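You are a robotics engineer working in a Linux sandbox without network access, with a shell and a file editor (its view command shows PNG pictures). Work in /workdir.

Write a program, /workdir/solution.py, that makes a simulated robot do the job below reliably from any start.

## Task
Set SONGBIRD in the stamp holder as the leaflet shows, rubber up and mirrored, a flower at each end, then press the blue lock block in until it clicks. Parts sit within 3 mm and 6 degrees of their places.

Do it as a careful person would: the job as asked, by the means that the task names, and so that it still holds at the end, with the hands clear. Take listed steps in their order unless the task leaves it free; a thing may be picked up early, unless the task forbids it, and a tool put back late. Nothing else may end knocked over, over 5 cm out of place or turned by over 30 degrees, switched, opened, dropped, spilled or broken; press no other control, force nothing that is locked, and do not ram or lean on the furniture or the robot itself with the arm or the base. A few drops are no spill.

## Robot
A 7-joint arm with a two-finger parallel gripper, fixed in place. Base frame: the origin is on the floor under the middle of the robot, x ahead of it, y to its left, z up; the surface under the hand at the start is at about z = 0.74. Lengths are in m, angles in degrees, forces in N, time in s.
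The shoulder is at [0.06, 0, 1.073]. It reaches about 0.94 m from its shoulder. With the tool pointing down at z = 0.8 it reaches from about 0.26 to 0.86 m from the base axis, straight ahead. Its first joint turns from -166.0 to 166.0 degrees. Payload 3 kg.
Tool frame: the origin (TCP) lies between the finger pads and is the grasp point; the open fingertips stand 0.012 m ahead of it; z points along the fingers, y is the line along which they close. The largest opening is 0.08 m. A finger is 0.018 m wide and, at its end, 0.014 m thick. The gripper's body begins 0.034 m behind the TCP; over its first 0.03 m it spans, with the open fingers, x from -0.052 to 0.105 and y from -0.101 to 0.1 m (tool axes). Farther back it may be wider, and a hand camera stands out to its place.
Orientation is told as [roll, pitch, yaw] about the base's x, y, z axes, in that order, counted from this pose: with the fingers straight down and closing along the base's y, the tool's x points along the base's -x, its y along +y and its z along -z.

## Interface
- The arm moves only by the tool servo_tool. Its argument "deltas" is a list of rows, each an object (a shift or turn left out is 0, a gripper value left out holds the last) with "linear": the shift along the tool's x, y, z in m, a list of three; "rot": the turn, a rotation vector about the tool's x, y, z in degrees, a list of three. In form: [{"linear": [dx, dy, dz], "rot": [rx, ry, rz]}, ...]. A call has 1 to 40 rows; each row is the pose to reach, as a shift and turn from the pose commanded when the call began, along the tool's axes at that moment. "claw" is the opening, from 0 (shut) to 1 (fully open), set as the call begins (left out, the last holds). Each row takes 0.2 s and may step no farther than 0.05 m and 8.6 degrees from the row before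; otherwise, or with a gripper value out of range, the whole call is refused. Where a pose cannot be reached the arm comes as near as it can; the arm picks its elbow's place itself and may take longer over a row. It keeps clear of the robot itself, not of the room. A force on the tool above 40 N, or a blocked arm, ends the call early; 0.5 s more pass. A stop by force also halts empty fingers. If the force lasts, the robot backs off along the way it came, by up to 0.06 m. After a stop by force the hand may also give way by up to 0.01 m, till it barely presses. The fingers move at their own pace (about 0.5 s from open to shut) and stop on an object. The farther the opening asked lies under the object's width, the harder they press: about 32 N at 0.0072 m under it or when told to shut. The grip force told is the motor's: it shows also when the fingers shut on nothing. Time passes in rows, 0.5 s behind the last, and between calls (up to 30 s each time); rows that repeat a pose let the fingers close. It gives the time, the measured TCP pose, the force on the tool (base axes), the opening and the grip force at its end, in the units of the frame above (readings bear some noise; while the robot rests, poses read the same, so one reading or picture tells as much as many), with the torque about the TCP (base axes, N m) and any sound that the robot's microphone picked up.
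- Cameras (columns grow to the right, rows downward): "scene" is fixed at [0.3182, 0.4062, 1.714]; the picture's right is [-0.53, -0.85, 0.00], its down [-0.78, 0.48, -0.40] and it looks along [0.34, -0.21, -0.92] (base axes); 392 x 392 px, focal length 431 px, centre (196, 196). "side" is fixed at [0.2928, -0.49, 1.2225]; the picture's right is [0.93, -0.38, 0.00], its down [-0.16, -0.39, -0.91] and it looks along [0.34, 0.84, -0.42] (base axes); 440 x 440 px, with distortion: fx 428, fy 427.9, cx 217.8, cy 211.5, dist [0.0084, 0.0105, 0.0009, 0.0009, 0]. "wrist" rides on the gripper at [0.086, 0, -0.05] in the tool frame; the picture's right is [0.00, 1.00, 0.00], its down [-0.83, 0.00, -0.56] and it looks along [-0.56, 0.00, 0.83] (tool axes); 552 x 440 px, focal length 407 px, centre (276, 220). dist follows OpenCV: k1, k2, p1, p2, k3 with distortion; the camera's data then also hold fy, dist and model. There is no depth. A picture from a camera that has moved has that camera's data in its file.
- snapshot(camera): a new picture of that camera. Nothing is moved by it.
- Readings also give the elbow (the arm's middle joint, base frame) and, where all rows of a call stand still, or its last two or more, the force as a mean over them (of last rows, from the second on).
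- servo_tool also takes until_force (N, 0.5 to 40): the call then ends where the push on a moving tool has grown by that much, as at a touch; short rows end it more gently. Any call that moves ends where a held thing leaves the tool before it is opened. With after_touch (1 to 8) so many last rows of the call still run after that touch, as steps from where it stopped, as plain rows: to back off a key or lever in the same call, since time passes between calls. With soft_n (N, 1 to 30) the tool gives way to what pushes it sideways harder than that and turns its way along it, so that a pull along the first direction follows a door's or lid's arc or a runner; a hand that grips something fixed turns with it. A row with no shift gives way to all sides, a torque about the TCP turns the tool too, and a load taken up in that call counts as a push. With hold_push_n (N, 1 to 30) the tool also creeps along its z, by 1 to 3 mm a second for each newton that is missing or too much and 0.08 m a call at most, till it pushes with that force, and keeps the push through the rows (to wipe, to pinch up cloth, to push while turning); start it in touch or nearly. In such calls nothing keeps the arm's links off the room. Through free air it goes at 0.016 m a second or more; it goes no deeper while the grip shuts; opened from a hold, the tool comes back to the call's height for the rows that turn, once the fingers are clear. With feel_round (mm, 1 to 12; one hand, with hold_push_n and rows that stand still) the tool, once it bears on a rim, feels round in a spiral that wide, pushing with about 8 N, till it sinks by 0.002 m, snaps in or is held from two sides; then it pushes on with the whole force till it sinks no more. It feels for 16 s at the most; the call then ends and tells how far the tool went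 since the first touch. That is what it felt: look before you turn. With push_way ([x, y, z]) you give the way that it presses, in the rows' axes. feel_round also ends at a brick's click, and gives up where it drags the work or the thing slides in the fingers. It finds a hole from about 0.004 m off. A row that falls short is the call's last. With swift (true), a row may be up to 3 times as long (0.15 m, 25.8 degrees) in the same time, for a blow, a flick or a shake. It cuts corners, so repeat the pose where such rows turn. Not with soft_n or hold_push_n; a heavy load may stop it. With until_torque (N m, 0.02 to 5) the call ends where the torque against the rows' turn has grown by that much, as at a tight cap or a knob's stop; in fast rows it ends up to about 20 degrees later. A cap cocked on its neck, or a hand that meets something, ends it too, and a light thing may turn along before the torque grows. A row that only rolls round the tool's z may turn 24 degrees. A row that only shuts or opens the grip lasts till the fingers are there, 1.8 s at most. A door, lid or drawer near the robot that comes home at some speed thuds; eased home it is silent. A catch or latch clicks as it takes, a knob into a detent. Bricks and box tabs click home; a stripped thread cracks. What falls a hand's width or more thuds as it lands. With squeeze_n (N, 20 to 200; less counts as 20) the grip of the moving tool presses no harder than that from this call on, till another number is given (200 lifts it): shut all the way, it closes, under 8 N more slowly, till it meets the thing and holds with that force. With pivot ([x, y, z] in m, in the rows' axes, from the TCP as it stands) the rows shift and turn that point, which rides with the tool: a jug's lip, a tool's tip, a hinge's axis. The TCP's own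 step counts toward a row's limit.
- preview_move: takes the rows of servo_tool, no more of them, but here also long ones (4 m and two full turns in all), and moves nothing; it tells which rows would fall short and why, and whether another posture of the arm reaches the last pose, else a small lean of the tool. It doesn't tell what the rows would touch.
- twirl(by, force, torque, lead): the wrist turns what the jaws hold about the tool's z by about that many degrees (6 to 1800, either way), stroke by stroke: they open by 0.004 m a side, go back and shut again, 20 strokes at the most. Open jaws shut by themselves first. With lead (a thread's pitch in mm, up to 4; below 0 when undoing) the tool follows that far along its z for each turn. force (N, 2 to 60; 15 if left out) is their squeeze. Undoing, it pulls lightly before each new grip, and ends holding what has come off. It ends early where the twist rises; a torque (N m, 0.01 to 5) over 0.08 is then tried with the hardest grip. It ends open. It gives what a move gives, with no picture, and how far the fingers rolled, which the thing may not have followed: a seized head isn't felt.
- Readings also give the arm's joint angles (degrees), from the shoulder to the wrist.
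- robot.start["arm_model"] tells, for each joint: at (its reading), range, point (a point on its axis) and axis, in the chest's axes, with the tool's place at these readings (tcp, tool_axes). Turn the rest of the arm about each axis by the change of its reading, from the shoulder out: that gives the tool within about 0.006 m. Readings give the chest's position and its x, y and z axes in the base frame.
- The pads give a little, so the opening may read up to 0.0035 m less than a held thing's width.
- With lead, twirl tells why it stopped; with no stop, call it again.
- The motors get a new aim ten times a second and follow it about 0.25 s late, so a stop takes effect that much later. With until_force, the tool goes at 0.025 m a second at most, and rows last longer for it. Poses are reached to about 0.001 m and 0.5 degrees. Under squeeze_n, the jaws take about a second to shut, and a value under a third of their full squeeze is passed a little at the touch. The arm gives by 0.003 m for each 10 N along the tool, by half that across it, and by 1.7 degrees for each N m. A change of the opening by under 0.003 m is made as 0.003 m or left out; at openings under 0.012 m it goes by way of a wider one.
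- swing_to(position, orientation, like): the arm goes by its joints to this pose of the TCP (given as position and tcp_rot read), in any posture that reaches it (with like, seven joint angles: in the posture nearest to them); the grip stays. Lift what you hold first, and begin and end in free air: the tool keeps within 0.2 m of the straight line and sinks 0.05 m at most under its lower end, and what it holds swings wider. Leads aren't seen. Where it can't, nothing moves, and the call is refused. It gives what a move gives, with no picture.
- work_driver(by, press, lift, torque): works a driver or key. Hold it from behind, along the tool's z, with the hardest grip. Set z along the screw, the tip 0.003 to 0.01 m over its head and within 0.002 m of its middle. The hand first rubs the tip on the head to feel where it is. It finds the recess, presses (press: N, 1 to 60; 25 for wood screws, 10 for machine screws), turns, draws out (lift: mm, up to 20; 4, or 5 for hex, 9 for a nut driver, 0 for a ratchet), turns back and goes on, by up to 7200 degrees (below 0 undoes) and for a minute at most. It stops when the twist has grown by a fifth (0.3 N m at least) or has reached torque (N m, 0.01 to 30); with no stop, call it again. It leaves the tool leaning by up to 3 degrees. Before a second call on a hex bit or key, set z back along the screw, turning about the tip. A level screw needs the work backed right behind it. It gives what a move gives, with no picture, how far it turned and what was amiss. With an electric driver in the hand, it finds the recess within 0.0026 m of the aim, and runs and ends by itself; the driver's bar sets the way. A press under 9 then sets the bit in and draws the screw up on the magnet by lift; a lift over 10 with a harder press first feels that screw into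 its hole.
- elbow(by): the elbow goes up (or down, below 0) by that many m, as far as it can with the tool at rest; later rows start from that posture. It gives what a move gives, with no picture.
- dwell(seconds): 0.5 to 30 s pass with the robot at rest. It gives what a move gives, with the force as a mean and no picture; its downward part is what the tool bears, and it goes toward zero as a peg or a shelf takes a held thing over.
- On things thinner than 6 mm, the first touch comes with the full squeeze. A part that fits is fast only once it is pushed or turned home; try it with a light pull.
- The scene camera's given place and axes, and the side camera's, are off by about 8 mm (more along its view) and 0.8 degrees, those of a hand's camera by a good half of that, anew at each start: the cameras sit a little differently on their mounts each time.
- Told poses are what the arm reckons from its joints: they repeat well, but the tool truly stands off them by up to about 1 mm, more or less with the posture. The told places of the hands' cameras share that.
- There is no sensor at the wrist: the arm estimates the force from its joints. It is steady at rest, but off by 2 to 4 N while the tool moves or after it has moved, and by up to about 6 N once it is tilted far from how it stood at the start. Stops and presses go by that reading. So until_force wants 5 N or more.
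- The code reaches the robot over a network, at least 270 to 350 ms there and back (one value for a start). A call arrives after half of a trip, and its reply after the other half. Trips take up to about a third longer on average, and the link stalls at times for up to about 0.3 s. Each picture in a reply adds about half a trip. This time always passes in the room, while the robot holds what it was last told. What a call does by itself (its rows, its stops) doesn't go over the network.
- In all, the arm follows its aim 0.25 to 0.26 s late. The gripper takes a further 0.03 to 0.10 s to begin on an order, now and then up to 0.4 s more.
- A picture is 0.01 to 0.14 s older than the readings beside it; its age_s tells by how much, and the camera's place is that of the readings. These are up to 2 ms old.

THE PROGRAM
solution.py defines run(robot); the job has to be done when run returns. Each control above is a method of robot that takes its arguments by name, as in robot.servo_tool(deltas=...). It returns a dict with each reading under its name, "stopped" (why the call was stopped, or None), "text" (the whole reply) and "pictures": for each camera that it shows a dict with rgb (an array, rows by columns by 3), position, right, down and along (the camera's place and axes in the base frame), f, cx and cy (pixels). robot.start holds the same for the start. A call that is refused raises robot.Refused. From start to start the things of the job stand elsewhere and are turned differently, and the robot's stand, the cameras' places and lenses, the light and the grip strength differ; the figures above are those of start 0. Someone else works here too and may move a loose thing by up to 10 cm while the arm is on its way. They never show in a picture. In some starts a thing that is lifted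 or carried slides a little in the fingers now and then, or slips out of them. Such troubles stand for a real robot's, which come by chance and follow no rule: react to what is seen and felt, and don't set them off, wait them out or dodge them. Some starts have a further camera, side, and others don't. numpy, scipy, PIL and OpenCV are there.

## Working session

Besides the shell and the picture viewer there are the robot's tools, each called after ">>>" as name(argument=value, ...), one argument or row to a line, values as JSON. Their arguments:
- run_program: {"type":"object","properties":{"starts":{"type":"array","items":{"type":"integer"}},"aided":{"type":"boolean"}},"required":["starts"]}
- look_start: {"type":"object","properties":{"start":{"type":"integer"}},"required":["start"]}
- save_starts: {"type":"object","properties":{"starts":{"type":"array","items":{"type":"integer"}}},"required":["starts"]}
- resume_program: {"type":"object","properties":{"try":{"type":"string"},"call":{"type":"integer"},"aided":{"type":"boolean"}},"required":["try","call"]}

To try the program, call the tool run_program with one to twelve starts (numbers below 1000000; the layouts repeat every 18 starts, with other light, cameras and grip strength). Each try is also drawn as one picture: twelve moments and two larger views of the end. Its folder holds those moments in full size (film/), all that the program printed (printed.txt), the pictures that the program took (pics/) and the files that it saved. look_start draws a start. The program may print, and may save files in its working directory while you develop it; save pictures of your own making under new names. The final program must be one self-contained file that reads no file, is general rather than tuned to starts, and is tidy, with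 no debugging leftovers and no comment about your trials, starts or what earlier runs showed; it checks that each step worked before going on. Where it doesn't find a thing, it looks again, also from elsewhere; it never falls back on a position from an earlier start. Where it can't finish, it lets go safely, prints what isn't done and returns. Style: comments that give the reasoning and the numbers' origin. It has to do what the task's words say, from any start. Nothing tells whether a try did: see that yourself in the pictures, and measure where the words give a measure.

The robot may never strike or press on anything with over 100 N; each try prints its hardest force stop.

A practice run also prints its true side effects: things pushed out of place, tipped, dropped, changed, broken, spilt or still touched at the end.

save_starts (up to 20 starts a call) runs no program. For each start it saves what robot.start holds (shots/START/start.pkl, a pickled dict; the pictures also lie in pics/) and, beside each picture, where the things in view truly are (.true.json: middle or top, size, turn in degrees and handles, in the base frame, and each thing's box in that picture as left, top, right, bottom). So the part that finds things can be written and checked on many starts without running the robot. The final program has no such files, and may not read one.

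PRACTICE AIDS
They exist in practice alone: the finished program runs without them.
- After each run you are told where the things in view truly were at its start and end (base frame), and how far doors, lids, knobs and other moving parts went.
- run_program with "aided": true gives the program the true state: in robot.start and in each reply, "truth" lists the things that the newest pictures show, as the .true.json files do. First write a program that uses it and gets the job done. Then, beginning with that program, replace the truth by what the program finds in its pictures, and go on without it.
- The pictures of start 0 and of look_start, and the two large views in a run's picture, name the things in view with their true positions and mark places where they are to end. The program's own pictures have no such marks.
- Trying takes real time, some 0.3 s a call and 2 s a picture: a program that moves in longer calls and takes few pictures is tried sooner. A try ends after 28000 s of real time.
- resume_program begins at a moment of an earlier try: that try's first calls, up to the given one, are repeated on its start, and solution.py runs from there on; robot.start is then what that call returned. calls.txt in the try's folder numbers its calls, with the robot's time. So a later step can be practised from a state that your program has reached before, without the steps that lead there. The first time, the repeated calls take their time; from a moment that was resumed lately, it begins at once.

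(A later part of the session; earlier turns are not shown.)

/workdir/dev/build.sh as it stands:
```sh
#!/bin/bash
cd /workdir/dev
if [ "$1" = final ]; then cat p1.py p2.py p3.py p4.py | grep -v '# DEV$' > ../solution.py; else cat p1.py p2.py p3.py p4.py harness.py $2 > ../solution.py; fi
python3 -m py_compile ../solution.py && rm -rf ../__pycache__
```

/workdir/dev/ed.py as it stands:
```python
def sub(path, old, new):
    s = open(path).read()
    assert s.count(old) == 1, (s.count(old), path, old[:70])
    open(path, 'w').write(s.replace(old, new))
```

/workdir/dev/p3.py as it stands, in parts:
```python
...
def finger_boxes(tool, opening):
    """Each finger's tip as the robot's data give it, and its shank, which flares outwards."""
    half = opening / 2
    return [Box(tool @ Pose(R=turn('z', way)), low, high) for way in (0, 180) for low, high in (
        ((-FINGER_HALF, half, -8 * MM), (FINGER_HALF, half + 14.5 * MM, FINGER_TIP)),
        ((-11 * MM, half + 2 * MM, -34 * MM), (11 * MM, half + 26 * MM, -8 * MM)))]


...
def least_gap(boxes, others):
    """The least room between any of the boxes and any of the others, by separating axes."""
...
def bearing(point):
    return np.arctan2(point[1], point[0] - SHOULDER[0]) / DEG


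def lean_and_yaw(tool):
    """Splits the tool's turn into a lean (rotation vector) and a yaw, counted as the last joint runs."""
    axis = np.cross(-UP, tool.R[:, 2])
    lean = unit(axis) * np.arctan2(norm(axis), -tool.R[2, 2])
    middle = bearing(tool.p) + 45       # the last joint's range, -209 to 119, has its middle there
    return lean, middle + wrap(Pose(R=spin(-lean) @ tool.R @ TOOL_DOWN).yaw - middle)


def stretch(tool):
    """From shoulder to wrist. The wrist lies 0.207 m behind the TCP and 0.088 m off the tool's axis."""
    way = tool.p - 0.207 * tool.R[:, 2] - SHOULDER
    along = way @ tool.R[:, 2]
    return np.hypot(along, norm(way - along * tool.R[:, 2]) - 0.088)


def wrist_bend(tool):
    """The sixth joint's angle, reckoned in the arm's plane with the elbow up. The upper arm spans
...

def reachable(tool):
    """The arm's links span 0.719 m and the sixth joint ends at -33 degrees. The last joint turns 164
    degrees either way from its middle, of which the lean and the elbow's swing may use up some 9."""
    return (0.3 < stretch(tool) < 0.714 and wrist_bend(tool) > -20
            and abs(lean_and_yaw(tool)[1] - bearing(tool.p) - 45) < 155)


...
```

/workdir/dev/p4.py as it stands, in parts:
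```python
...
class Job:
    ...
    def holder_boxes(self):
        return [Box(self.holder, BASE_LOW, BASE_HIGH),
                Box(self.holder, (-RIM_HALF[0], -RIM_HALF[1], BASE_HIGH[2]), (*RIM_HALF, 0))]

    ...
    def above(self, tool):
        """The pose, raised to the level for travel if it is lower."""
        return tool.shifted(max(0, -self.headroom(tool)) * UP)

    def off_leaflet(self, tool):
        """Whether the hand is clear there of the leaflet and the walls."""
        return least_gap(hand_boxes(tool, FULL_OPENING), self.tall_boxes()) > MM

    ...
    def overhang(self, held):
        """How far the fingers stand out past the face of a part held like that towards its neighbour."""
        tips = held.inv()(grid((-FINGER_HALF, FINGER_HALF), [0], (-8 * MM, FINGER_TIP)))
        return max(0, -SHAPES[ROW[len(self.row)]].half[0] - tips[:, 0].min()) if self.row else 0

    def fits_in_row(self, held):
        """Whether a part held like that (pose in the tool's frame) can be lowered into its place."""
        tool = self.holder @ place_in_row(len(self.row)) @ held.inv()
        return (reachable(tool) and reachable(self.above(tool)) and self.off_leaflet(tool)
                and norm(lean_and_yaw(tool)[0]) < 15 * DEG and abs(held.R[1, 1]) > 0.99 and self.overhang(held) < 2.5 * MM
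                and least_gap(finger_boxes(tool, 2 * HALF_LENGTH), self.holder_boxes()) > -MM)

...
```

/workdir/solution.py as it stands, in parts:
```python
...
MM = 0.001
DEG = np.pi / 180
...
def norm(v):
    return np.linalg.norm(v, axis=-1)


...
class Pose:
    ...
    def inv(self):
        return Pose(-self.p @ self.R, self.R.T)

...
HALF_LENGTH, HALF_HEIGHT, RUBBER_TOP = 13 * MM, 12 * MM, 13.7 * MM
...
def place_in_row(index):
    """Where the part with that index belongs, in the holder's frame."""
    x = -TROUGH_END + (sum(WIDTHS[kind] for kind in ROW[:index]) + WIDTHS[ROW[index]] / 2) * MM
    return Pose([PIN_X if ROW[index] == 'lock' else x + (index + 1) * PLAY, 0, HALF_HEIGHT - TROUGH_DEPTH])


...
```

```bash
cd /workdir/dev; sed -n 261,580p p4.py
```

```text
        fixed = self.holder_boxes() + self.row_boxes() + [block.box for block in self.loose if not self.stands(block)]
        seen = []
        for reader, mask, height, areas in ((read_glyph, view.red > 0.5, 25 * MM, (30, 330)),
                                            (read_lock, view.blue, 12 * MM, (400, 1300))):
            for patch, middle in blobs(view, mask, self.mat.p[2] + height, *areas):
                middle = view.on_level(view.project(middle), self.level_at(middle) + height)
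                if self.leaflet_box().distance(middle) < 0 or any(box.cuts(view.cam.p, middle, 1) for box in fixed):
                    continue
                others = fixed + self.rail_boxes()
                others += [block.box for block in self.loose if norm(block.pose.p - middle) > 22 * MM]
                block = reader(view, patch, middle, others, self.on_mat(middle))
                if block:
                    seen.append(self.note(read_foot(view, block, others) if block.kind in TWO_WAY else block))
        # A block whose place now shows bare mat has been moved.
        for block in [block for block in self.loose if block not in seen]:
            spots = block.pose(grid((-0.6, 0, 0.6), (-0.6, 0, 0.6), [0.5]) * block.shape.half)
            if np.mean(view.sample(view.green * view.open, spots)) > 0.6:
                log('gone', block.kind, fmt(block.pose))  # DEV
                self.loose.remove(block)
        log('scan', ' '.join(f'{b.kind}{"" if b.sure else "?"}{miss(b)}' for b in seen))  # DEV
        return seen

    def note(self, block):
        """Enters a sighting. Gives the entry, which keeps the closer look if the block has not moved."""
        flipped = block.pose @ Pose(R=turn('z', 180))
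        for known in self.loose:
            if known.kind == block.kind and norm(known.pose.p - block.pose.p) < 12 * MM:
                if not block.sure and known.pose.near(flipped, 12 * MM, 25):
                    block.pose = flipped
                sure = block.sure or (known.sure and known.pose.near(block.pose, 12 * MM, 25))
                if block.seen_from < known.seen_from + 0.03 or not known.pose.near(block.pose, 3 * MM, 6):
                    known.pose, known.seen_from = block.pose, block.seen_from
                known.sure = sure
                return known
        # There is one block of each kind but the flower, and no two blocks share a place.
        self.loose = [known for known in self.loose if norm(known.pose.p - block.pose.p) >= 12 * MM
                      and (known.kind != block.kind or block.kind == 'flower')] + [block]
        return block

    def missing(self):
        """The kinds still needed that have not been found."""
        have = [block.kind for block in self.loose]
        need = ROW[len(self.row):]
        return [kind for kind in set(need) if need.count(kind) > have.count(kind)]

    def survey(self, views):
        """Looks the mat over, places it exactly and lists the blocks on it."""
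        side = 1 if self.mat.inv()(self.arm.aim.p)[1] > 0 else -1
        for y in side * np.array([0.3, 0.1, -0.1, -0.3]):
            spot = self.mat([0.04, y, 0])
            views.append(self.look_at(spot, 0.3, bearing(spot)))
        self.mat = find_mat(views, self.mat.p[2], 2 * MM) or self.mat
        self.arm.calibrated = True
        log('mat', fmt(self.mat))  # DEV
        for view in views:
            self.scan(view)

    def cover_known(self, view, margin):
        for box in self.row_boxes() + [block.box for block in self.loose]:
            view.cover(box.corners(), margin)

    def strays(self, view):
        """Spots on and near the mat where the picture shows some small thing that is not known."""
        self.cover_known(view, 6)
        border = along_loop(self.mat(rectangle(*MAT_HALF)), 4 * MM)[0]
        ends = [grid((side * TROUGH_END, side * BASE_HIGH[0]), (BASE_LOW[1], BASE_HIGH[1]), (BASE_LOW[2], 0)) for side in (-1, 1)]
        for points in [*(box.corners() for box in self.rail_boxes()),
                       *map(self.holder, [*ends, LABEL, grid([PIN_X], [0], (0, -TROUGH_DEPTH))]),
                       *([p, p - MAT_THICKNESS * UP] for p in border if self.holder_boxes()[0].distance(p) > 0)]:
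            view.cover(points, 6)
        near = Box(self.mat, (-0.38, -0.52, -1), (LEAFLET_FOOT, 0.52, 1))
        return [spot for spot in odd_spots(view, self.mat.p[2] + 20 * MM) if near.distance(spot) < 0]

    def examine(self, kinds, spot):
        """Looks from four sides for a block of one of these kinds that lies any way up at the spot,
        and enters it. A lock is always read in this way: from above it looks alike on all faces."""
        views = [self.look_at(spot, 0.2, bearing(spot) + way, 0) for way in (-70, 10, 90, 170)]
        for view in views:
            self.scan(view)
        self.loose = [block for block in self.loose if block.kind != 'lock' or 'lock' not in kinds]
        if not any(norm(block.pose.p - spot) < 25 * MM and block.kind in kinds for block in self.loose):
            self.read_spot(views, kinds, spot)

    def read_spot(self, views, kinds, spot):
        """Enters the tumbled block that best explains the views of the spot, if any does. Of the
        known things only the edges and the rubber are masked, as the block may lie on top of them."""
        blocks = [(block.shape, block.pose) for block in self.loose] + [(part.shape, self.holder @ part.pose) for part in self.row]
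        solids = [*self.bench_boxes(), *self.holder_parts(), *(shape.box(pose) for shape, pose in blocks)]
        solids = [box for box in solids if box.distance(spot) < 0.08]
        for view in views:
            for box in solids:
                view.cover_edges(box)
            for block in blocks:
                view.cover_rubber(*block)
        found = [(*fitted, kind) for kind in kinds if (fitted := read_tumbled(views, kind, spot, solids))]
        if found:
            _, pose, kind = max(found, key=lambda scored: scored[0])
            flat = settled(SHAPES[kind], pose, self.level_at(pose.p))
            self.note(Block(kind, flat if flat.near(pose, 5 * MM, 5) else pose, seen_from=0.2))

    def search(self):
        """Looks for missing parts: where one slipped out, then all over the mat and the table around
        it, each time from another side. Whatever is odd in a picture is looked at closely."""
        places = [(self.slipped.pose.at_height(self.mat.p[2]).p, 0.33, way) for way in (0, 90)] if self.slipped else []
        side = 1 if self.mat.inv()(self.arm.aim.p)[1] > 0 else -1
        for row, (x, way) in enumerate(((0.08, 60), (-0.08, 0), (-0.24, 90), (0.08, -60))):
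            places += [(self.mat([x, y, 0]), 0.27, way) for y in side * (-1) ** row * np.linspace(0.38, -0.38, 5)]
        doubt_lock, self.slipped = self.slipped and self.slipped.kind == 'lock', None
        tried = []
        for place, distance, way in places:
            log('missing', self.missing())  # DEV
            view = self.look_at(place, distance, bearing(place) + way)
            for block in self.scan(view):
                if block.kind == 'lock' and doubt_lock:
                    self.examine(['lock'], block.pose.p)
            for spot in self.strays(view):
                if self.missing() and not any(norm(spot - old) < 12 * MM for old in tried):
                    log('odd spot', self.mat.inv()(spot) / MM)  # DEV
                    tried.append(spot)
                    self.examine(self.missing(), spot)
            if not self.missing():
                return
        self.check_row()
        if missing := self.missing():
            self.loose = []     # it may have been taken for another block, so all are read afresh
            raise Trouble(f'could not find {", ".join(missing)}')

    def find_foot(self, block):
        """Looks at the end faces of a block that could be either way round."""
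        others = self.holder_boxes() + [other.box for other in self.loose if other is not block]
        eyes = []

        def merit(eye):
            side = np.sign(block.pose.inv()(eye)[1])
            face = block.pose(grid((-4, 4), [13.5 * side], (-5, 8)) * MM)
            hidden = any(box.cuts(eye, face, 1).any() for box in others)
            again = any(norm(eye - old) < 0.05 for old in eyes)
            return 200 * (abs(unit(eye - block.pose.p) @ block.pose.R[:, 1]) - hidden - again)

        while not block.sure and block in self.loose and len(eyes) < 3:
            view = self.look_at(block.pose.p, 0.19, pitch=0, merit=merit)
            eyes.append(view.cam.p)
            self.scan(view)

    def track_holder(self, views, reaches, spread):
        """Refits the holder's pose to new pictures, if it is about where it was."""
        pose, _, support = fit(self.holder, rim_edges(self.row_boxes()), views, reaches, spread, self.holder.R)
        log('holder', self.holder.step_to(pose, self.holder.R) / np.repeat([MM, DEG], 3), support, fmt(pose))  # DEV
        if support.min() < 0.75:
            return False
        self.holder = pose
        return True

    def view_holder(self, yaw):
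        """Two views of the holder, to which its pose has been fitted. They stand 15 degrees to either
        side of it: that gives the height of both long edges, and the parts hide neither."""
        for _ in range(3):
            sides = sorted(self.holder(grid([0], (-0.07, 0.07), [0])), key=lambda spot: norm(spot - self.arm.aim.p))
            views = [self.look_at(spot, 0.28, yaw) for spot in sides]
            if self.track_holder(views, (12, 8, 4, 2, 1.5), (5, 5, 5, 3, 3, 3)):
                for view in views:      # the arm's own error differs between them by up to 1 mm
                    seen = fit(self.holder, rim_edges(self.row_boxes()), [view], (3, 1.5), (1, 1, 1, 0.1, 0.1, 0.1))[0]
                    view.cam = self.holder @ seen.inv() @ view.cam
                return views
            self.locate_holder()
        raise Trouble('lost sight of the holder')

    def measure_part(self, index, views):
        """The pose of that part of the row in the holder's frame, or None if it is not about there."""
        kind, place = ROW[index], place_in_row(index)
        edges = block_edges(kind, self.holder_boxes()[1:] * (kind == 'lock'), on_mat=False, body=kind == 'lock')
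        fits = []
        for shift in grid((0, -2, 2, 5), [0], (0.5, 3)) * MM:
            pose, _, support = fit(self.holder @ place.shifted(shift), edges, views, (3, 2, 1.5),
                                   (2, 1, 1, 0.5, 0.5, 1), self.holder.R)
            fits.append((support.mean(), max(colour_match(view, kind, pose) for view in views), pose))
            if fits[-1][0] > 0.9:
                break
        support, match, pose = max(fits, key=lambda found: found[0] + found[1])
        log('  row', kind, place.step_to(self.holder.inv() @ pose, np.eye(3)) / np.repeat([MM, DEG], 3), round(support, 2), round(match, 2), len(fits))  # DEV
        return self.holder.inv() @ pose if support > 0.6 and match > 0.5 else None

    def check_row(self):
        """Measures where the holder and each part of the row stand. From the first part that is
        missing or off its place, also when seen from another side, the parts count as loose again.
        A part that was taken for loose or lost, but stands in its place, counts as set."""
        for turned in (0, 60):
            views = self.view_holder(lean_and_yaw(self.arm.aim)[1] + turned)
            poses = [self.measure_part(index, views) for index in range(len(self.row))]
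            while len(poses) < len(ROW) and (pose := self.measure_part(len(poses), views)):
                poses.append(pose)
            sound = next((index for index, pose in enumerate(poses) if not (pose and in_place(index, pose))), len(poses))
            if sound >= len(self.row):
                break
        log('ROW BAD from', sound) if sound < len(self.row) else None  # DEV
        self.row = [Block(kind, pose, True) for kind, pose in zip(ROW, poses[:sound])]
        seen = [Block(kind, self.holder @ pose, True) for kind, pose in zip(ROW, poses) if pose]
        self.loose = [block for block in self.loose if all(part.box.distance(block.pose.p) > 0 for part in seen)] + seen[sound:]
        self.checked = True
        self.scan(views[1])

    # ---------------------------------------------------------------- picking up and putting down

    def overhang(self, held):
        """How far the fingers stand out past the face of a part held like that towards its neighbour."""
        tips = held.inv()(grid((-FINGER_HALF, FINGER_HALF), [0], (-8 * MM, FINGER_TIP)))
        return max(0, -SHAPES[ROW[len(self.row)]].half[0] - tips[:, 0].min()) if self.row else 0

    def fits_in_row(self, held):
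        """Whether a part held like that (pose in the tool's frame) can be lowered into its place."""
        tool = self.holder @ place_in_row(len(self.row)) @ held.inv()
        return (reachable(tool) and reachable(self.above(tool)) and self.off_leaflet(tool)
                and norm(lean_and_yaw(tool)[0]) < 15 * DEG and abs(held.R[1, 1]) > 0.99 and self.overhang(held) < 2.5 * MM
                and least_gap(finger_boxes(tool, 2 * HALF_LENGTH), self.holder_boxes()) > -MM)

    def room_for(self, tool, width, obstacles):
        """The widest opening up to 4 mm a side with which the hand is clear there, and the room left."""
        if not (self.usable(tool) and least_gap(body_boxes(tool), obstacles) > 0 and reachable(self.above(tool))):
            return None
        for side in (4 * MM, 3 * MM, 2 * MM):
            gap = least_gap(finger_boxes(tool, width + 2 * side), obstacles)
            if gap > 0.6 * side:
                return width + 2 * side, min(side, gap)
        return None

    def setting_grip(self, block):
        """The best grip from which the block goes straight into the row, or None.

        The fingers take it by its ends, with their tips 13 mm over its foot so that they stay 3 mm
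        over the rim, and so far to the LOCK side that they don't overhang its neighbour.
        """
        if not block.upright:
            return None
        least = max(0, FINGER_HALF + 0.8 * MM - block.shape.half[0])
        yaw, obstacles, grips = lean_and_yaw(self.arm.aim)[1], self.obstacles([block]), []
        for about, way, more in grid((0, 180) if block.kind in ('flower', 'lock') else [0], (0, 180), (0, 2, 4)):
            shift = least + more * MM
            grip = Pose([shift, 0, 13 * MM], turn('z', way) @ TOOL_DOWN)
            turned = block.pose @ Pose(R=turn('z', about))
            room = shift < block.shape.half[0] - MM and self.room_for(turned @ grip, 2 * HALF_LENGTH, obstacles)
            if room and self.fits_in_row(grip.inv()):
                yaws = [yaw] + [lean_and_yaw(at @ grip)[1] for at in (turned, self.holder @ place_in_row(len(self.row)))]
                cost = np.sum(abs(np.diff(yaws))) / 200 + more - 2 * room[1] / MM
                cost += 3 * (block.kind == 'lock' and way == 0)     # better with the camera at the pin's end
                grips.append(Grip(cost, turned @ grip, room[0], turned))
        return min(grips, key=lambda grip: grip.cost, default=None)

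    def any_grip(self, block, limit=np.inf, without=()):
        """The best grip by which the block can be lifted at all, if one costs less than the limit.
        Where reach or room leave no other way, the fingers take it askew, by two of its edges."""
        yaw, obstacles, best = lean_and_yaw(self.arm.aim)[1], self.obstacles([block, *without]), None
        for skew in (0, 10, -10, 20, -20, 30, -30, 42, -42):
            frame = Pose(block.pose.p, turn('z', skew) @ block.pose.R)
            for cost, grip in ways_to_grip(block.kind, tuple(block.pose.R[2].round(2))):
                cost += abs(skew)
                if cost >= limit:
                    break
                tool = frame @ grip
                room = self.room_for(tool, 2 * abs(tool.R[:, 1] @ block.pose.R) @ block.box.half, obstacles)
                if room:
                    cost += (abs(lean_and_yaw(tool)[1] - yaw) / 200 + 4 - room[1] / MM
                             + max(0, stretch(tool) - 0.7) / (2 * MM))
                    if cost < limit:
                        limit, best = cost, Grip(cost, tool, room[0], block.pose)
        return best

    def line_up(self, block, choose_grip):
        """Looks at a standing block from over its grip until that grip holds good, and gives it."""
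        grip = choose_grip(block)
        for _ in range(4):
            if not grip:
                break
            self.travel(self.above(grip.tool).shifted(15 * MM * UP), claw=grip.opening / FULL_OPENING)
            if not self.stands(block):
                return grip
            if block not in self.scan(self.look()):
                # The fingers may hide it.
                block.seen_from = np.inf
                if block not in self.loose or block not in self.scan(self.look_at(block.pose.p, 0.2)):
                    self.loose = [other for other in self.loose if other is not block]
                    raise Trouble(f'{block.kind} is not where it was')
                self.travel(self.above(grip.tool))
            planned, grip = grip, choose_grip(block)
            if grip and grip.tool.near(planned.tool, 8 * MM, 10):
                return grip
        raise Trouble(f'could not line up over {block.kind}')

    def pick(self, block, choose_grip):
        """Lifts the block and measures how it sits in the fingers."""
        _, tool, opening, block.pose = self.line_up(block, choose_grip)
        log('pick', block.kind, fmt(tool), 'opening', opening)  # DEV
        # The fingers come down along the two faces that they are to hold, from 12 mm over the top.
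        across = tool.R[:, 1]
        lift = unit(UP - across * across[2]) * (block.box.corners()[:, 2].max() + 24 * MM - tool.p[2])
        self.follow([self.above(tool.shifted(lift)), tool.shifted(lift)], claw=opening / FULL_OPENING)
        stopped = self.follow([tool], 4 * MM, until_force=8)
        if stopped and not self.arm.pose.near(tool, 2.5 * MM, 3):
            block.seen_from = np.inf
            self.barred.append(tool)
            self.loose = [other for other in self.loose if other is not block or self.stands(block)]
            raise Trouble(f'the fingers met something beside {block.kind}')
        self.arm.grip(0)
        in_hand = self.arm.pose.inv() @ block.pose
        self.gripped = in_hand.shifted([0, -block.shape.box(in_hand).pose.p[1], 0])
        self.held = Block(block.kind, self.gripped, block.sure)
        self.loose.remove(block)
        # The pads give, so the opening reads up to 3.5 mm under the width.
        if not self.width_held() - 4 * MM < self.arm.opening < 2 * abs(in_hand.R[1]) @ block.box.half + 1.5 * MM:
            self.slipped, self.held = block, None
            self.arm.grip(opening)
            raise Trouble(f'the fingers did not close on {block.kind}')
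        self.follow([self.above(self.arm.aim)], 0.015)
        self.look()

    def release(self):
        """Opens by 3.5 mm a side, which is clear of the block and of its neighbours, and rises."""
        self.arm.grip(self.arm.opening + 8 * MM)
        self.held = None
        self.follow([self.above(self.arm.aim)], 0.02)
```

```bash
cd /workdir/dev; sed -n 581,900p p4.py
```

```text
    def free_places(self):
        """Spots on the mat with room for the fingers on all sides, roomy and near ones first."""
        spots = self.mat(grid(np.arange(-0.12, 0.07, 0.02), np.arange(-0.38, 0.39, 0.02), [0]))
        boxes = [block.box for block in self.loose] + self.holder_boxes()
        room = np.min([box.distance(spots + 15 * MM * UP) for box in boxes], 0)
        far = np.maximum(norm((spots - SHOULDER)[:, :2]) - 0.68, 0)
        cost = norm(spots - self.arm.aim.p) + 0.5 * norm(spots - self.holder.p) + 5 * far - 4 * np.minimum(room, 0.08)
        return [spots[i] for i in np.argsort(cost) if room[i] > 40 * MM]

    def letting_go(self, spot, way):
        """The tool's pose at that yaw that has the held block touch the mat at the spot."""
        R = turn('yz', [best_release(self.held.shape, self.held.pose)[1], way]) @ TOOL_DOWN
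        turned = Pose(R=R @ self.held.pose.R)
        return turned.shifted(spot - turned(self.held.shape.body)[:, 2].min() * UP) @ self.held.pose.inv()

    def place_to_put(self):
        """A free spot and a yaw of the hand that leave the held block fit for what comes next: to be
        stood up further, or to go into the row. Failing that, any free spot."""
        held, yaw, obstacles, spare = self.held, lean_and_yaw(self.arm.aim)[1], self.obstacles(), None
        for spot in self.free_places()[:40]:
            for way in yaw + np.array(sorted(range(-180, 180, 20), key=abs)):
                tool = self.letting_go(spot, way)
                if wrist_bend(tool) < 10 or not self.room_for(tool, self.arm.opening, obstacles):
                    continue
                spare = spare or (spot, way)
                block = Block(held.kind, settled(held.shape, tool @ held.pose, spot[2]))
                if not block.upright:
                    fit_for_more = self.any_grip(block, 100 * quarter_turns(-block.pose.R[2]) - 50)
                else:
                    fit_for_more = not self.is_next(block) or self.setting_grip(block)
                if fit_for_more:
                    return spot, way
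        if not spare:
            raise Trouble(f'found no free place for {held.kind}')
        return spare

    def put_down(self):
        """Sets the held block down on a free spot, upright if the grip allows."""
        held, (spot, way) = self.held, self.place_to_put()
        self.travel(self.above(self.letting_go(spot, way)))
        self.scan(self.look())
        tool = self.letting_go(spot, way)
        log('put down', held.kind, fmt(tool @ held.pose), fmt(tool))  # DEV
        if least_gap(hand_boxes(tool, self.arm.opening + 8 * MM) + self.held_boxes(tool.shifted(3 * MM * UP)),
                     self.obstacles()) < 0:
            raise Trouble(f'the place for {held.kind} is not free')
        self.follow([self.above(tool), tool.shifted(30 * MM * UP)], 0.02)
        self.lower(tool)
        if not self.arm.pose.near(tool, 4 * MM, 3):
            self.barred.append(tool)
            raise Trouble(f'{held.kind} did not come down on the mat')
        self.release()
        pose = tool @ held.pose
        if pose.tilt < 4 and held.kind != 'lock':
            self.loose.append(Block(held.kind, settled(held.shape, pose, spot[2]), held.sure))
        else:
            self.examine([held.kind], pose.p)

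    # ---------------------------------------------------------------- setting

    def tool_for(self, along, up):
        """The tool's pose that holds the part so far along the row and over its place."""
        return self.holder @ place_in_row(len(self.row)).shifted([along, 0, up]) @ self.held.pose.inv()

    def sight(self):
        """Measures the held part and the rim in one picture, so that the arm's own error drops out.
        Gives the part's offset from its place, or None if the rim is not where it was."""
        view = self.look()
        # So short a piece of the rim says little about the holder's tilt, which is therefore kept.
        if not self.track_holder([view], (8, 4, 2, 1.5), (1.5, 1.5, 1.5, 0.05, 0.05, 0.5)):
            return None
        offset = (self.holder.inv() @ view.tool @ self.held.pose).p - place_in_row(len(self.row)).p
        log('offset', offset / MM)  # DEV
        return offset

    def insert(self):
        """Lowers the held part into the trough a little way off its neighbour and slides it up to it."""
        index, kind = len(self.row), self.held.kind
        # From over the trough's middle neither end is in the picture, so first look from near the
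        # end on the camera's side.
        side = np.sign(self.tool_for(0, 0).R[:, 0] @ self.holder.R[:, 0])
        self.travel(self.above(self.tool_for(side * max(0, 0.06 - side * place_in_row(index).p[0]), 0)))
        if self.sight() is None:
            raise Trouble('the holder is not where it was')
        ahead = max(0, self.row[-1].pose.p[0] - place_in_row(index - 1).p[0]) if self.row else 0
        gap = 0 if kind == 'lock' else ahead + self.overhang(self.held.pose) + 2 * MM
        over = TROUGH_DEPTH + 20 * MM       # 4 mm over the neighbours' rubber
        self.follow([self.above(self.tool_for(gap, 0)), self.tool_for(gap, over)])
        for _ in range(3):
            if self.sight() is None:
                raise Trouble('the holder has moved')
            if not self.fits_in_row(self.held.pose):
                raise Trouble(f'{kind} has slid in the fingers')
            self.follow([self.tool_for(gap, over)])
            if self.thread_lock() if kind == 'lock' else self.seat_block(gap):
                self.row.append(Block(kind, place_in_row(index), True))
                self.checked = False
                return self.release()
            self.follow([self.arm.aim.shifted(15 * MM * UP), self.tool_for(gap, over)], 0.01)
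        self.held.sure = False      # so it is put down and looked at afresh
        raise Trouble(f'{kind} did not go in')

    def seat_block(self, gap):
        """Gives whether the block went down into the trough; if so, it has been slid to its place."""
        self.lower(self.tool_for(gap, 0.6 * MM))
        offset = self.sight()
        if offset is None or offset[2] > 3 * MM:
            return False
        self.follow([self.tool_for(self.overhang(self.held.pose), 0.6 * MM)], MM)
        return True

    def thread_lock(self):
        """Gives whether the hole in the lock's foot went over the pin, whose top is 9 mm over the
        trough's floor. The hole's chamfer takes up about 1 mm; the trough guides the lock across,
        so only the places along it need to be tried."""
        self.arm.clicked = False
        for along in (0, -1, 1, -2, 2):
            goal = self.tool_for(along * MM, 2.5 * MM)
            if not self.follow([self.tool_for(along * MM, 12 * MM)], 3 * MM, until_force=8):
                self.follow([goal], 0.8 * MM, until_force=11)
            if self.arm.pose.p[2] < goal.p[2] + 3 * MM:
                return True
            self.follow([self.arm.aim.shifted(4 * MM * UP)], 2 * MM)
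        return False

    def press_lock(self):
        """Presses on the lock with the shut fingertips, harder and harder till it clicks."""
        tools = [self.holder @ place_in_row(len(ROW) - 1) @ Pose((HALF_HEIGHT + FINGER_TIP) * UP, turn('z', way) @ TOOL_DOWN)
                 for way in (0, 180)]
        tool = min(tools, key=lambda t: (not reachable(t), abs(lean_and_yaw(t)[1] - lean_and_yaw(self.arm.aim)[1])))
        on_holder = self.holder.inv() @ tool
        self.travel(self.above(tool), claw=0)
        if not self.track_holder([self.look()], (8, 4, 2, 1.5), (1.5, 1.5, 1.5, 0.05, 0.05, 0.5)):
            raise Trouble('the holder has moved')
        self.follow([self.holder @ on_holder.shifted(7 * MM * UP)], 0.01)
        self.follow([self.holder @ on_holder.shifted(-4 * MM * UP)], MM, until_force=6)
        for force in (15, 22, 30):      # push fits take up to about 25 N
            self.arm.push(force)
            if self.arm.clicked:
                break
        else:
            self.follow([self.arm.aim.shifted(self.arm.aim.R[:, 2] * 5 * MM)], 0.5 * MM, until_force=8)
        self.follow([self.holder @ on_holder.shifted(12 * MM * UP)], 3 * MM)
        self.locked, self.checked = self.arm.clicked, False
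        if not self.locked:
            raise Trouble('the lock did not click')

    def firmness(self, holder):
        """By what margin the holder bears the row and a push on its pin without tipping over the mat's
        edge. It does where its pin and a spot 10 mm past its middle are over the mat, where it is all
        off the mat, and where it leans from the edge, about square to it, its LOCK end on the table."""
        past, middle, pin = self.past_edge(holder(grid((-10 * MM, 0, PIN_X), [0], [0])))
        return max(min(past, pin), -self.past_edge(holder(rectangle(*BASE_HIGH[:2]))).max(),
                   -middle if middle - pin > 0.9 * PIN_X else -1)

    def firm_place(self):
        """The nearest free place where the holder is firm, or None. It is lifted level to the first
        pose given and rests at the second. It stays within 45 mm and 25 degrees of where it lay."""
        home, now, choices = self.holder_home, self.holder, []
        blocks = [block.box for block in self.loose] + self.rail_boxes()
        for x, y, yaw in grid(range(-45, 46, 5), (0, -20, 20), range(-25, 26, 5)):
            level = Pose(home.p + self.mat.R @ [x * MM, y * MM, 0], turn('z', home.yaw + yaw))
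            level = level.at_height(self.mat.p[2] - BASE_LOW[2])
            firmness = self.firmness(level)
            if np.hypot(x, y) > 45 or firmness < 8 * MM:
                continue
            step = now.step_to(level, np.eye(3))
            room = least_gap([Box(now.nudged(k * step, np.eye(3)), BASE_LOW, BASE_HIGH) for k in (0.5, 1)], blocks)
            leans = self.past_edge(level.p) < 0
            if room > 6 * MM:
                # Margin counts most, then room for the fingers beside the blocks; leaning comes last.
                cost = (-10 * min(firmness, 20 * MM) - min(room, 25 * MM) + 0.2 * norm(step[:3]) + 0.02 * norm(step[3:])
                        + leans * (0.2 + self.past_edge(level([PIN_X, 0, 0])) - self.past_edge(level.p) + PIN_X))
                choices.append((cost, level))
        if not choices:
            return None
        level = min(choices, key=lambda choice: choice[0])[1]
        if self.past_edge(level.p) > 0:
            return level, level
        edge = self.mat @ Pose([-MAT_HALF[0], 0, 0])
        lean = np.arcsin(MAT_THICKNESS / self.past_edge(level(rectangle(*BASE_HIGH[:2]))).min())
        return level, edge @ Pose(R=turn('y', lean / DEG)) @ edge.inv() @ level

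    def steady_holder(self):
        """Shifts a holder that would tip, by the rim's long walls at its middle. Gives whether it did."""
        log('firmness', self.firmness(self.holder) / MM, self.past_edge(self.holder([[0, 0, 0], [PIN_X, 0, 0]])) / MM)  # DEV
        places = self.shifts < 3 and self.firmness(self.holder) < 5 * MM and self.firm_place()
        if not places:
            return False
        self.shifts += 1
        level, rest = places
        log('shift holder', fmt(self.holder), fmt(rest))  # DEV
        # The fingertips stay 2 mm over the base.
        grips = [Pose((BASE_HIGH[2] + 2 * MM + FINGER_TIP) * UP, turn('z', way) @ TOOL_DOWN) for way in (0, 180)]
        grip = min(grips, key=lambda g: (not (reachable(self.holder @ g) and reachable(rest @ g)),
                                         abs(lean_and_yaw(self.holder @ g)[1] - lean_and_yaw(self.arm.aim)[1])))
        width = 2 * RIM_HALF[1]
        self.travel(self.above(self.holder @ grip).shifted(30 * MM * UP), claw=(width + 10 * MM) / FULL_OPENING)
        if not self.track_holder([self.look()], (8, 4, 2, 1.5), (1.5, 1.5, 1.5, 0.05, 0.05, 0.5)):
            raise Trouble('the holder has moved')
        self.follow([self.holder @ grip.shifted(25 * MM * UP)])
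        if self.follow([self.holder @ grip], 5 * MM, until_force=8):
            raise Trouble('the fingers met something beside the holder')
        self.arm.grip(0)
        if -4 * MM < self.arm.opening - width < 1.5 * MM:
            lift = 4 * MM * UP
            start = Pose(self.holder.p, turn('z', self.holder.yaw)).at_height(level.p[2])
            self.follow([(pose @ grip).shifted(lift) for pose in (start, level, rest)], 3 * MM)
            self.follow([(rest @ grip).shifted(-MM * UP)], 0.8 * MM, until_force=6)
            self.holder = self.arm.pose @ grip.inv()
        self.arm.grip(width + 10 * MM)
        self.follow([self.above(self.arm.aim)], 0.02)
        self.checked = False
        return True

    # ---------------------------------------------------------------- what to do next

    def is_next(self, block):
        return len(self.row) < len(ROW) and block.kind == ROW[len(self.row)]

    def lift(self, block):
        """Lifts a block in any way. If there is no room for that, finds out where the leaflet really
        stands, and at last lifts a part away that is in the hand's way. The spares are left alone."""
        if not self.any_grip(block) and not self.leaflet:
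            self.locate_leaflet()
        if self.any_grip(block):
            return self.pick(block, self.any_grip)
        for other in sorted(self.loose, key=lambda other: norm(other.pose.p - block.pose.p))[1:4]:
            if other.kind in ROW and self.any_grip(block, without=[other]) and self.any_grip(other):
                return self.pick(other, self.any_grip)
        self.loose.remove(block)        # so it is searched for and measured afresh
        raise Trouble(f'found no way to grip {block.kind}')

    def fetch(self):
        """Takes the next part of the row: fit for setting if it can, else to be put down anew."""
        block = min(filter(self.is_next, self.loose),
                    key=lambda b: (b.upright, not self.setting_grip(b), norm(b.pose.p - self.arm.aim.p)))
        if block.upright:
            self.find_foot(block)
        if block in self.loose and block.sure and self.setting_grip(block):
            self.pick(block, self.setting_grip)
        elif block in self.loose:
            self.lift(block)

    def step(self):
        """Does what is due next, going by what was last seen."""
        strewn = [block for block in self.loose if self.on_holder(block)]
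        if not self.arm.calibrated:
            self.locate_mat()
            self.survey(self.calibrate())
        elif self.held:
            ready = self.checked and not strewn and self.is_next(self.held) and self.held.sure
            if ready and self.fits_in_row(self.held.pose):
                self.insert()
            else:
                self.put_down()
        elif self.missing() and not self.locked:
            self.search()
        elif strewn and not self.locked:
            self.checked = False
            self.lift(max(strewn, key=lambda block: self.holder.inv()(block.pose.p) @ [1, 0, 20]))
        elif not self.checked:
            self.check_row()
        elif len(self.row) == len(ROW):
            self.press_lock()
        elif not self.steady_holder():
            log('=====', ROW[len(self.row)])  # DEV
            self.fetch()

    def back_off(self):
        """Gets the hand into free air, letting go of anything that it did not mean to hold."""
        if not self.held and self.arm.opening > 5 * MM and self.arm.reading['grip_force'] > 5:
            self.arm.grip(self.arm.opening + 8 * MM)
        if self.mat:
            self.follow([self.above(self.arm.aim)], 0.02)

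    def attempt(self, *steps):
        """Gives whether the steps all worked."""
        try:
            for step in steps:
                step()
            return True
        except (Trouble, self.arm.robot.Refused) as trouble:
            print(trouble)
            log('TROUBLE', trouble)  # DEV
            self.checked = False
            return False

    def work(self):
        """Goes on till the lock has clicked and the row has been checked once more, or till nothing
        has been gained for long: a part takes 3 to 12 steps, and a step that fails counts as 4."""
        most = patience = 0
        while not (self.locked and self.checked) and patience < 80:
            if not self.attempt(self.step):
                self.attempt(self.back_off)
                patience += 3
            patience += 1
            if self.checked and len(self.row) > most:
                most, patience = len(self.row), 0
        if self.held and not self.attempt(self.put_down):
            self.attempt(self.back_off, self.put_down)
        self.attempt(self.back_off)


def run(robot):
    job = Job(robot)
    job.work()
    if len(job.row) < len(ROW):
        print('Not done: not in place are', ', '.join(ROW[len(job.row):]) + '.')
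    if not job.locked:
        print('Not done: the lock block has not clicked.')
    elif len(job.row) == len(ROW):
        print('Done: SONGBIRD is set and the lock block has clicked.')
```

```bash
cd /workdir/runs; ls -d 026*; grep -n "ROW BAD" -B32 -A12 026_start11/printed.txt | cut -c1-190 | grep -v "   move" | head -70
```

```text
026_start1
026_start11
026_start12
026_start16
026_start3
026_start6
026_start7
026_start8
```

```bash
cd /workdir/runs; grep -n "lock has slid" -B26 -A6 026_start11/printed.txt | cut -c1-200 | head -60
```

```text
1-D slipped out of the fingers
2-R slipped out of the fingers
3-lock slipped out of the fingers
4:lock has slid in the fingers
5-Done: SONGBIRD is set and the lock block has clicked.
```

```bash
cd /workdir/runs; ls 026_start11; cat ../dev/rep.py | head -30; cat ../dev/harness.py | head -70
```

```text
calls.pkl
calls.txt
film
film.png
log.txt
pics
printed.txt
solution.py
states.pkl
import sys, glob, re
for d in sorted(glob.glob(f'/workdir/runs/{int(sys.argv[1]):03d}_start*'), key=lambda d: int(d.split('start')[1])):
    try: L = open(d + '/log.txt').read().split('\n')
    except OSError: print(d, 'no log'); continue
    look = 0; ev = []
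    for l in L:
        if l.startswith('   look'): look = int(l.split('#')[1])
        if l.startswith('TROUBLE'): ev.append(f'#{look} {l[8:60]}')
        if l.startswith(('tumbled', 'leaflet')): ev.append(' '.join(l.split()[:4] + l.split()[-1:]) if l[0] == 't' else 'leaflet')
        if l.startswith('FORCED'): ev.append('\n   ' + l)
        if l.startswith('   unwind'): ev.append(l[3:70])
        if l.startswith('odd'): ev.append('odd')
        if 'J [' in l and abs(int(l.split('J [')[1].split()[2])) > 90 and 'FLIP' not in ev: ev.append('FLIP')
        if l.startswith('shift'): ev.append('shift')
        if l.startswith('gone'): ev.append(f'#{look} gone {l.split()[1]}')
        if l.startswith('ROW BAD'): ev.append(f'#{look} {l}')
        if l.startswith('   searched'):
            v = [float(x) for x in re.findall(r'\[([^\]]*)\]', l)[0].split()]
            if max(map(abs, v)) > 1.8: ev.append(f'#{look} slid {v[0]:.0f},{v[2]:.0f},{v[4]:.0f}')
        if 'heard' in l: ev.append(f"#{look} " + re.findall(r"'heard': '([^']*)'", l)[0] + (' ' + l.split()[1] if l.startswith('   push') else ''))
        if 'Error' in l: ev.append(l[:100])
    print(d.split('/')[-1], L[-2][:9], open(d + '/printed.txt').read().strip().split('\n')[-1][:8], '|', '; '.join(ev)[:1500])


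# ---- development harness
import pickle, time, traceback
np.set_printoptions(precision=2, suppress=True, linewidth=220)
_LOG = open('log.txt', 'w'); _VIEWS = []; _TRUTH = {}; _CALLS = []
def log(*a): print(*a, file=_LOG, flush=True)
def fmt(p): return None if p is None else f'[{p.p[0]*1e3:.1f} {p.p[1]*1e3:.1f} {p.p[2]*1e3:.1f} y{p.yaw:.1f} t{p.tilt:.1f}]'
def extras(l): return {k: v for k, v in l.items() if k not in ('stopped','text','t','position','tcp_rot','force','mean force','ft_torque','grip_width','grip_force','joint angles','elbow','chest position','chest axes','pictures','truth',"joints allow a turn about the tool's z of")} or ''
_STATES = {}; _JOBS = []
def _pp(p): return None if p is None else (p.p, p.R)
def keep(view, arm):
    j = _JOBS[0]; bl = lambda b: (b.kind, _pp(b.pose), b.sure)
    _STATES[len(_CALLS)] = dict(mat=_pp(j.mat), holder=_pp(j.holder), row=[bl(b) for b in j.row], loose=[bl(b) for b in j.loose], held=j.held and bl(j.held), home=_pp(j.holder_home), gripped=_pp(j.gripped), leaflet=_pp(j.leaflet), mount=_pp(arm.mount), seat=_pp(arm.seat))
    return f'#{len(_CALLS)}'
_init = Job.__init__
def _init2(s, r): _JOBS.append(s); _init(s, r)
Job.__init__ = _init2
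def miss(b):
    T = [t for t in _TRUTH.get('now', []) if 'block' in t['name'] and (b.kind.lower() in t['name'].split())]
    if not T: return fmt(b.pose)
    t = min(T, key=lambda t: norm(np.array(t['centre']) - b.pose.p)); d = (b.pose.p + [0, 0, .001] - t['centre']) * 1e3
    return f"({d[0]:.1f},{d[1]:.1f},{d[2]:.1f},{wrap(b.pose.yaw - t['yaw']):.0f})"
class _Proxy:
    def __init__(s, r): s._r = r; s.start = r.start; s.Refused = r.Refused
    def __getattr__(s, n):
        f = getattr(s._r, n)
        def g(**k):
            out = f(**k); _CALLS.append((n, k, out))
            if out.get('truth'): _TRUTH['now'] = out['truth']
            return out
        return g
_run = run
def run(robot):
    t = time.process_time()
    try: _run(_Proxy(robot))
    except Exception: log(traceback.format_exc()); print(traceback.format_exc()[-600:])
    log('cpu', time.process_time() - t)
    pickle.dump((robot.start, _CALLS), open('calls.pkl', 'wb'))
    pickle.dump(_STATES, open('states.pkl', 'wb'))
def load_job(robot, folder, n):
    st = pickle.load(open(f'/workdir/runs/{folder}/states.pkl', 'rb'))[n]
    P = lambda p: p and Pose(*p); B = lambda b: b and Block(b[0], P(b[1]), b[2])
    r = robot.dwell(seconds=0.5); r['pictures'] = robot.snapshot(camera='wrist')['pictures']; robot.start = r
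    j = Job(robot)
    j.mat, j.holder, j.row, j.loose, j.held = P(st['mat']), P(st['holder']), [B(b) for b in st['row']], [B(b) for b in st['loose']], B(st['held'])
    j.arm.mount, j.arm.calibrated, j.holder_home = P(st['mount']), True, P(st.get('home', st['holder']))
    j.leaflet = P(st.get('leaflet'))
    j.gripped = P(st.get('gripped')) or (j.held and j.held.pose)
    return j
def _tz(word='lock b'):
    return [(t['centre'], t['yaw'], t.get('tilt'), t.get('foot_top_z')) for t in _TRUTH.get('now', []) if word in t['name']]
```

```bash
cd /workdir/runs; grep -n "ROW BAD" -B62 -A8 026_start11/log.txt | grep -v "   move" | cut -c1-170 | head -70
```

```text
612-   look #341
613-scan S(-0.5,0.1,-0.5,-0)
614-pick S [714.5 468.1 771.5 y4.0 t172.0] opening 0.033999999999999996
619-   look #346
620-held 1.75 [ 0.1   0.27 -0.19 -0.   -0.02 -0.02] [-1.6 0.3 10.2 y-0.2 t172.2]
621-   elbow [  29   64   13   56  -20   55 -139] [ 0.24  0.15  0.09 -0.13 -0.04  0.03]
623-   look #349
624-held 1.62 [ 0.09  0.29 -0.28 -0.04  0.01  0.04] [-1.6 0.3 10.1 y-0.1 t172.2]
625-holder [ 0.08 -0.51 -0.37 -0.    0.   -0.06] [1.] [561.5 280.3 776.2 y106.8 t0.1]
626-offset [11.52  0.33 35.16]
628-   look #351
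629-held 1.59 [ 0.08  0.29 -0.22 -0.04  0.01  0.01] [-1.6 0.3 10.2 y-0.1 t172.2]
630-holder [-0.2   0.02 -0.11 -0.    0.    0.03] [1.] [561.5 280.1 776.1 y106.9 t0.1]
631-offset [ 4.07  0.09 30.03]
635-   look #355
636-held 1.63 [ 0.01  0.28 -0.31 -0.01  0.01  0.12] [-1.7 0.3 10.1 y-0.0 t172.2]
637-holder [ 0.06  0.18 -0.11 -0.    0.   -0.07] [0.93] [561.3 280.1 776.0 y106.8 t0.1]
638-offset [3.95 0.05 1.77]
642-   elbow [ 47  30 -13 119  28  32  85] [ 0.2  -0.74 -1.09 -0.02 -0.01  0.  ]
644-   look #361
646-   look #363
647-holder [0.21 0.04 0.32 0.29 0.03 0.08] [0.99 1.  ] [561.2 280.3 776.3 y106.9 t0.2]
648-  row flower [ 0.12  0.09  0.54 -0.    0.01 -0.04] 1.0 0.89 1
649-  row D [-0.14 -0.33  0.42 -0.01  0.02 -0.1 ] 1.0 0.88 1
650-  row R [-0.1  -0.34  0.53  0.02  0.03 -0.11] 1.0 0.9 1
651-  row I [ 0.24 -0.12  0.49  0.02  0.02  0.11] 1.0 0.81 1
652-  row B [ 0.19  0.01  0.4  -0.03  0.    0.04] 1.0 0.87 1
653-  row G [ 0.17  0.16  0.49 -0.04  0.    0.06] 1.0 0.86 1
654-  row N [ 0.47 -0.21  0.48  0.01 -0.07  0.16] 0.97 0.82 1
655-  row O [ 0.78  0.    0.54 -0.01 -0.05  0.02] 1.0 0.84 1
656-  row S [ 3.06  0.32  0.53 -0.01 -0.   -0.02] 1.0 0.85 1
657-  row flower [-4.55 -0.09  3.1  -0.   -0.03  0.12] 0.22 0.13 8
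659-   look #365
661-   look #367
662-holder [-0.24  0.1   0.06 -0.36  0.01 -0.  ] [1.   0.99] [561.2 280.0 776.4 y106.9 t0.1]
663-  row flower [ 0.11  0.07  0.48 -0.    0.02  0.02] 1.0 0.92 1
664-  row D [-0.06 -0.41  0.51  0.06  0.02 -0.01] 1.0 0.9 1
665-  row R [-0.08 -0.42  0.47  0.01  0.04 -0.26] 1.0 0.88 1
666-  row I [ 0.17 -0.22  0.47  0.02  0.03  0.15] 1.0 0.86 1
667-  row B [ 0.18 -0.04  0.36  0.03  0.04  0.06] 1.0 0.89 1
668-  row G [0.18 0.11 0.4  0.02 0.   0.06] 1.0 0.86 1
669-  row N [ 0.42 -0.27  0.42  0.02 -0.07  0.29] 0.98 0.86 1
670-  row O [ 0.78 -0.06  0.47  0.02 -0.04  0.02] 1.0 0.87 1
671-  row S [ 3.01  0.22  0.48 -0.    0.01  0.14] 1.0 0.88 1
672-  row flower [-4.77 -0.53  0.49  0.03 -0.04 -0.03] 0.27 0.15 8
673:ROW BAD from 8
674-scan 
676-pick S [546.3 328.4 790.6 y107.0 t179.9] opening 0.0320000000000001
681-   look #373
```

```bash
cd /workdir/runs; grep -n "lock has slid" -B30 -A3 026_start11/log.txt | cut -c1-170 | head -60
```

```text
947-   look #515
948-   move [616.6 91.3 878.1 y-0.8 t180.0]  err [ 0.35  0.04 -0.26 -0.1   0.1   0.01] t 922.4 F [-0.2, -1.8, 2.8] w 0.033 J [  -1   20   11  124   -6   37 -166]  
949-   look #517
950-scan E(0.2,0.8,-0.5,0) lock(0.2,0.1,0.4,180)
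951-scan lock(0.1,0.5,0.4,180)
952-scan lock(0.0,0.2,0.4,180)
953-scan lock(-0.2,0.2,0.4,-179)
954-tumbled lock 0.92 0.96 [612.1 89.2 760.5 y-88.8 t0.4]
955-firmness 20.04843586065383 [44.41 20.05]
956-===== lock
957-   move [612.1 89.2 828.4 y-88.8 t180.0] {'claw': 0.42500000000000004} err [-0.16  0.11 -0.23  0.    0.   -0.01] t 931.2 F [0.6, -1.7, 1.5] w 0.033 J [ 15  25  -5 125
958-   look #519
959-scan lock(-0.3,0.2,0.5,-180)
960-pick lock [611.7 89.2 773.5 y-88.6 t180.0] opening 0.034
961-   move [611.7 89.2 796.5 y-88.6 t180.0] {'claw': 0.42500000000000004} err [-0.11 -0.7   0.14  0.01  0.   -0.11] t 933.2 F [-0.3, -1.1, 2.4] w 0.033 J [ 14  29  -4 12
962-   move [611.7 89.2 773.5 y-88.6 t180.0] {'until_force': 8} err [ 0.09  0.1  -0.36  0.01  0.   -0.11] t 935.4 F [-1.5, 0.8, 1.4] w 0.033 J [ 14  32  -4 124   5  24 -8
963-   move [611.7 89.2 773.4 y-88.6 t180.0] {'claw': 0.0} err [ 0.06  0.07 -0.15  0.    0.   -0.08] t 936.8 F [-1.6, 0.7, 1.5] w 0.0251 J [ 14  32  -4 124   5  24 -86]  
964-   move [611.8 89.3 826.2 y-88.6 t180.0]  err [-0.55 -0.25  0.23  0.    0.   -0.06] t 938.6 F [-0.9, 0.0, 0.6] w 0.0251 J [ 16  25  -6 125   5  30 -86]  
965-   look #524
966-held 1.73 [ 0.13  0.36 -0.37  0.01  0.02  0.12] [0.2 0.4 12.4 y0.0 t180.0]
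967-   move [536.2 359.1 825.8 y107.1 t179.9]  err [-0.63  0.01  0.57 -0.1   0.06  0.29] t 944.5 F [-0.4, 0.0, 1.2] w 0.0251 J [ 69  35 -32 116  30  38  90]  
968-   look #526
969-held 1.69 [ 0.04  0.32 -0.21  0.03  0.01 -0.07] [0.1 0.3 12.5 y-0.2 t180.0]
970-holder [-0.53 -0.23 -0.45 -0.    0.   -0.1 ] [1.] [561.2 279.8 775.9 y107.0 t0.1]
971-offset [ 0.17  1.   35.86]
972-   move [536.8 358.8 820.5 y106.8 t179.9]  err [-0.71 -0.22  0.44 -0.11  0.07  0.18] t 946.5 F [0.0, 1.3, 1.6] w 0.0251 J [ 69  35 -32 115  30  38  90]  
973-   look #528
974-held 1.73 [ 0.09  0.32 -0.24  0.    0.03  0.01] [0.2 0.3 12.5 y-0.1 t180.0]
975-holder [ 0.15 -0.21 -0.07  0.   -0.    0.07] [1.] [561.4 280.0 775.9 y107.1 t0.1]
976-offset [-0.24  0.76 30.15]
977:TROUBLE lock has slid in the fingers
978-   move [536.6 358.8 825.9 y106.9 t179.9]  err [-0.4  -0.15 -0.33 -0.08  0.05  0.13] t 948.3 F [0.4, 0.6, 0.9] w 0.0251 J [ 69  35 -32 116  30  38  91]  
979-   elbow [ 64  33 -27 116  24  37  94] [-0.28 -0.11 -0.23 -0.05  0.04 -0.01]
980-   elbow [ 56  31 -19 116  17  35  99] [0.   0.   0.   0.1  0.03 0.1 ]
```

```bash
cd /workdir/dev; mkdir -p old2; cp p?.py old2/; cat ed.py; cat > e1.py <<'EOF'
from ed import sub
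sub('p3.py', '''def reachable(tool):
    """The arm's links span 0.719 m and the sixth joint ends at -33 degrees. The last joint turns 164
    degrees either way from its middle, of which the lean and the elbow's swing may use up some 9."""
    return (0.3 < stretch(tool) < 0.714 and wrist_bend(tool) > -20
            and abs(lean_and_yaw(tool)[1] - bearing(tool.p) - 45) < 155)
''', '''def reachable(tool, slack=0):
    """The arm's links span 0.719 m and the sixth joint ends at -33 degrees. The last joint turns 164
    degrees either way from its middle, of which the lean and the elbow's swing may use up some 9.
    The slack (mm and degrees) widens these limits."""
    return (0.3 < stretch(tool) < 0.714 + slack * MM and wrist_bend(tool) > -20 - slack
            and abs(lean_and_yaw(tool)[1] - bearing(tool.p) - 45) < 155 + slack)
''')
sub('p4.py', '''    def fits_in_row(self, held):
        """Whether a part held like that (pose in the tool's frame) can be lowered into its place."""
        tool = self.holder @ place_in_row(len(self.row)) @ held.inv()
        return (reachable(tool) and reachable(self.above(tool)) and self.off_leaflet(tool)
                and norm(lean_and_yaw(tool)[0]) < 15 * DEG and abs(held.R[1, 1]) > 0.99 and self.overhang(held) < 2.5 * MM
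                and least_gap(finger_boxes(tool, 2 * HALF_LENGTH), self.holder_boxes()) > -MM)
''', '''    def fits_in_row(self, held):
        """Whether a part held like that (pose in the tool's frame) can be lowered into its place.
        The part in the fingers gets some slack, so that a grip planned at the reach's limit holds good."""
        tool = self.holder @ place_in_row(len(self.row)) @ held.inv()
        slack = 1.5 if self.held and held is self.held.pose else 0
        return (reachable(tool, slack) and reachable(self.above(tool), slack) and self.off_leaflet(tool)
                and norm(lean_and_yaw(tool)[0]) < 15 * DEG and abs(held.R[1, 1]) > 0.99
                and self.overhang(held) < 2.5 * MM
                and least_gap(finger_boxes(tool, 2 * HALF_LENGTH), self.holder_boxes()) > -MM)
''')
EOF
python3 e1.py; ./build.sh final; awk 'length>120 {print FILENAME": "FNR": "length}' ../solution.py; python3 -m pyflakes ../solution.py 2>&1 | head
```

```text
def sub(path, old, new):
    s = open(path).read()
    assert s.count(old) == 1, (s.count(old), path, old[:70])
    open(path, 'w').write(s.replace(old, new))
../solution.py: 187: 129
../solution.py: 236: 124
../solution.py: 753: 126
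../solution.py: 1010: 122
../solution.py: 1100: 126
../solution.py: 1292: 130
../solution.py: 1313: 131
../solution.py: 1414: 121
../solution.py: 1419: 128
../solution.py: 1466: 121
../solution.py: 1669: 125
python3.13: No module named pyflakes
```

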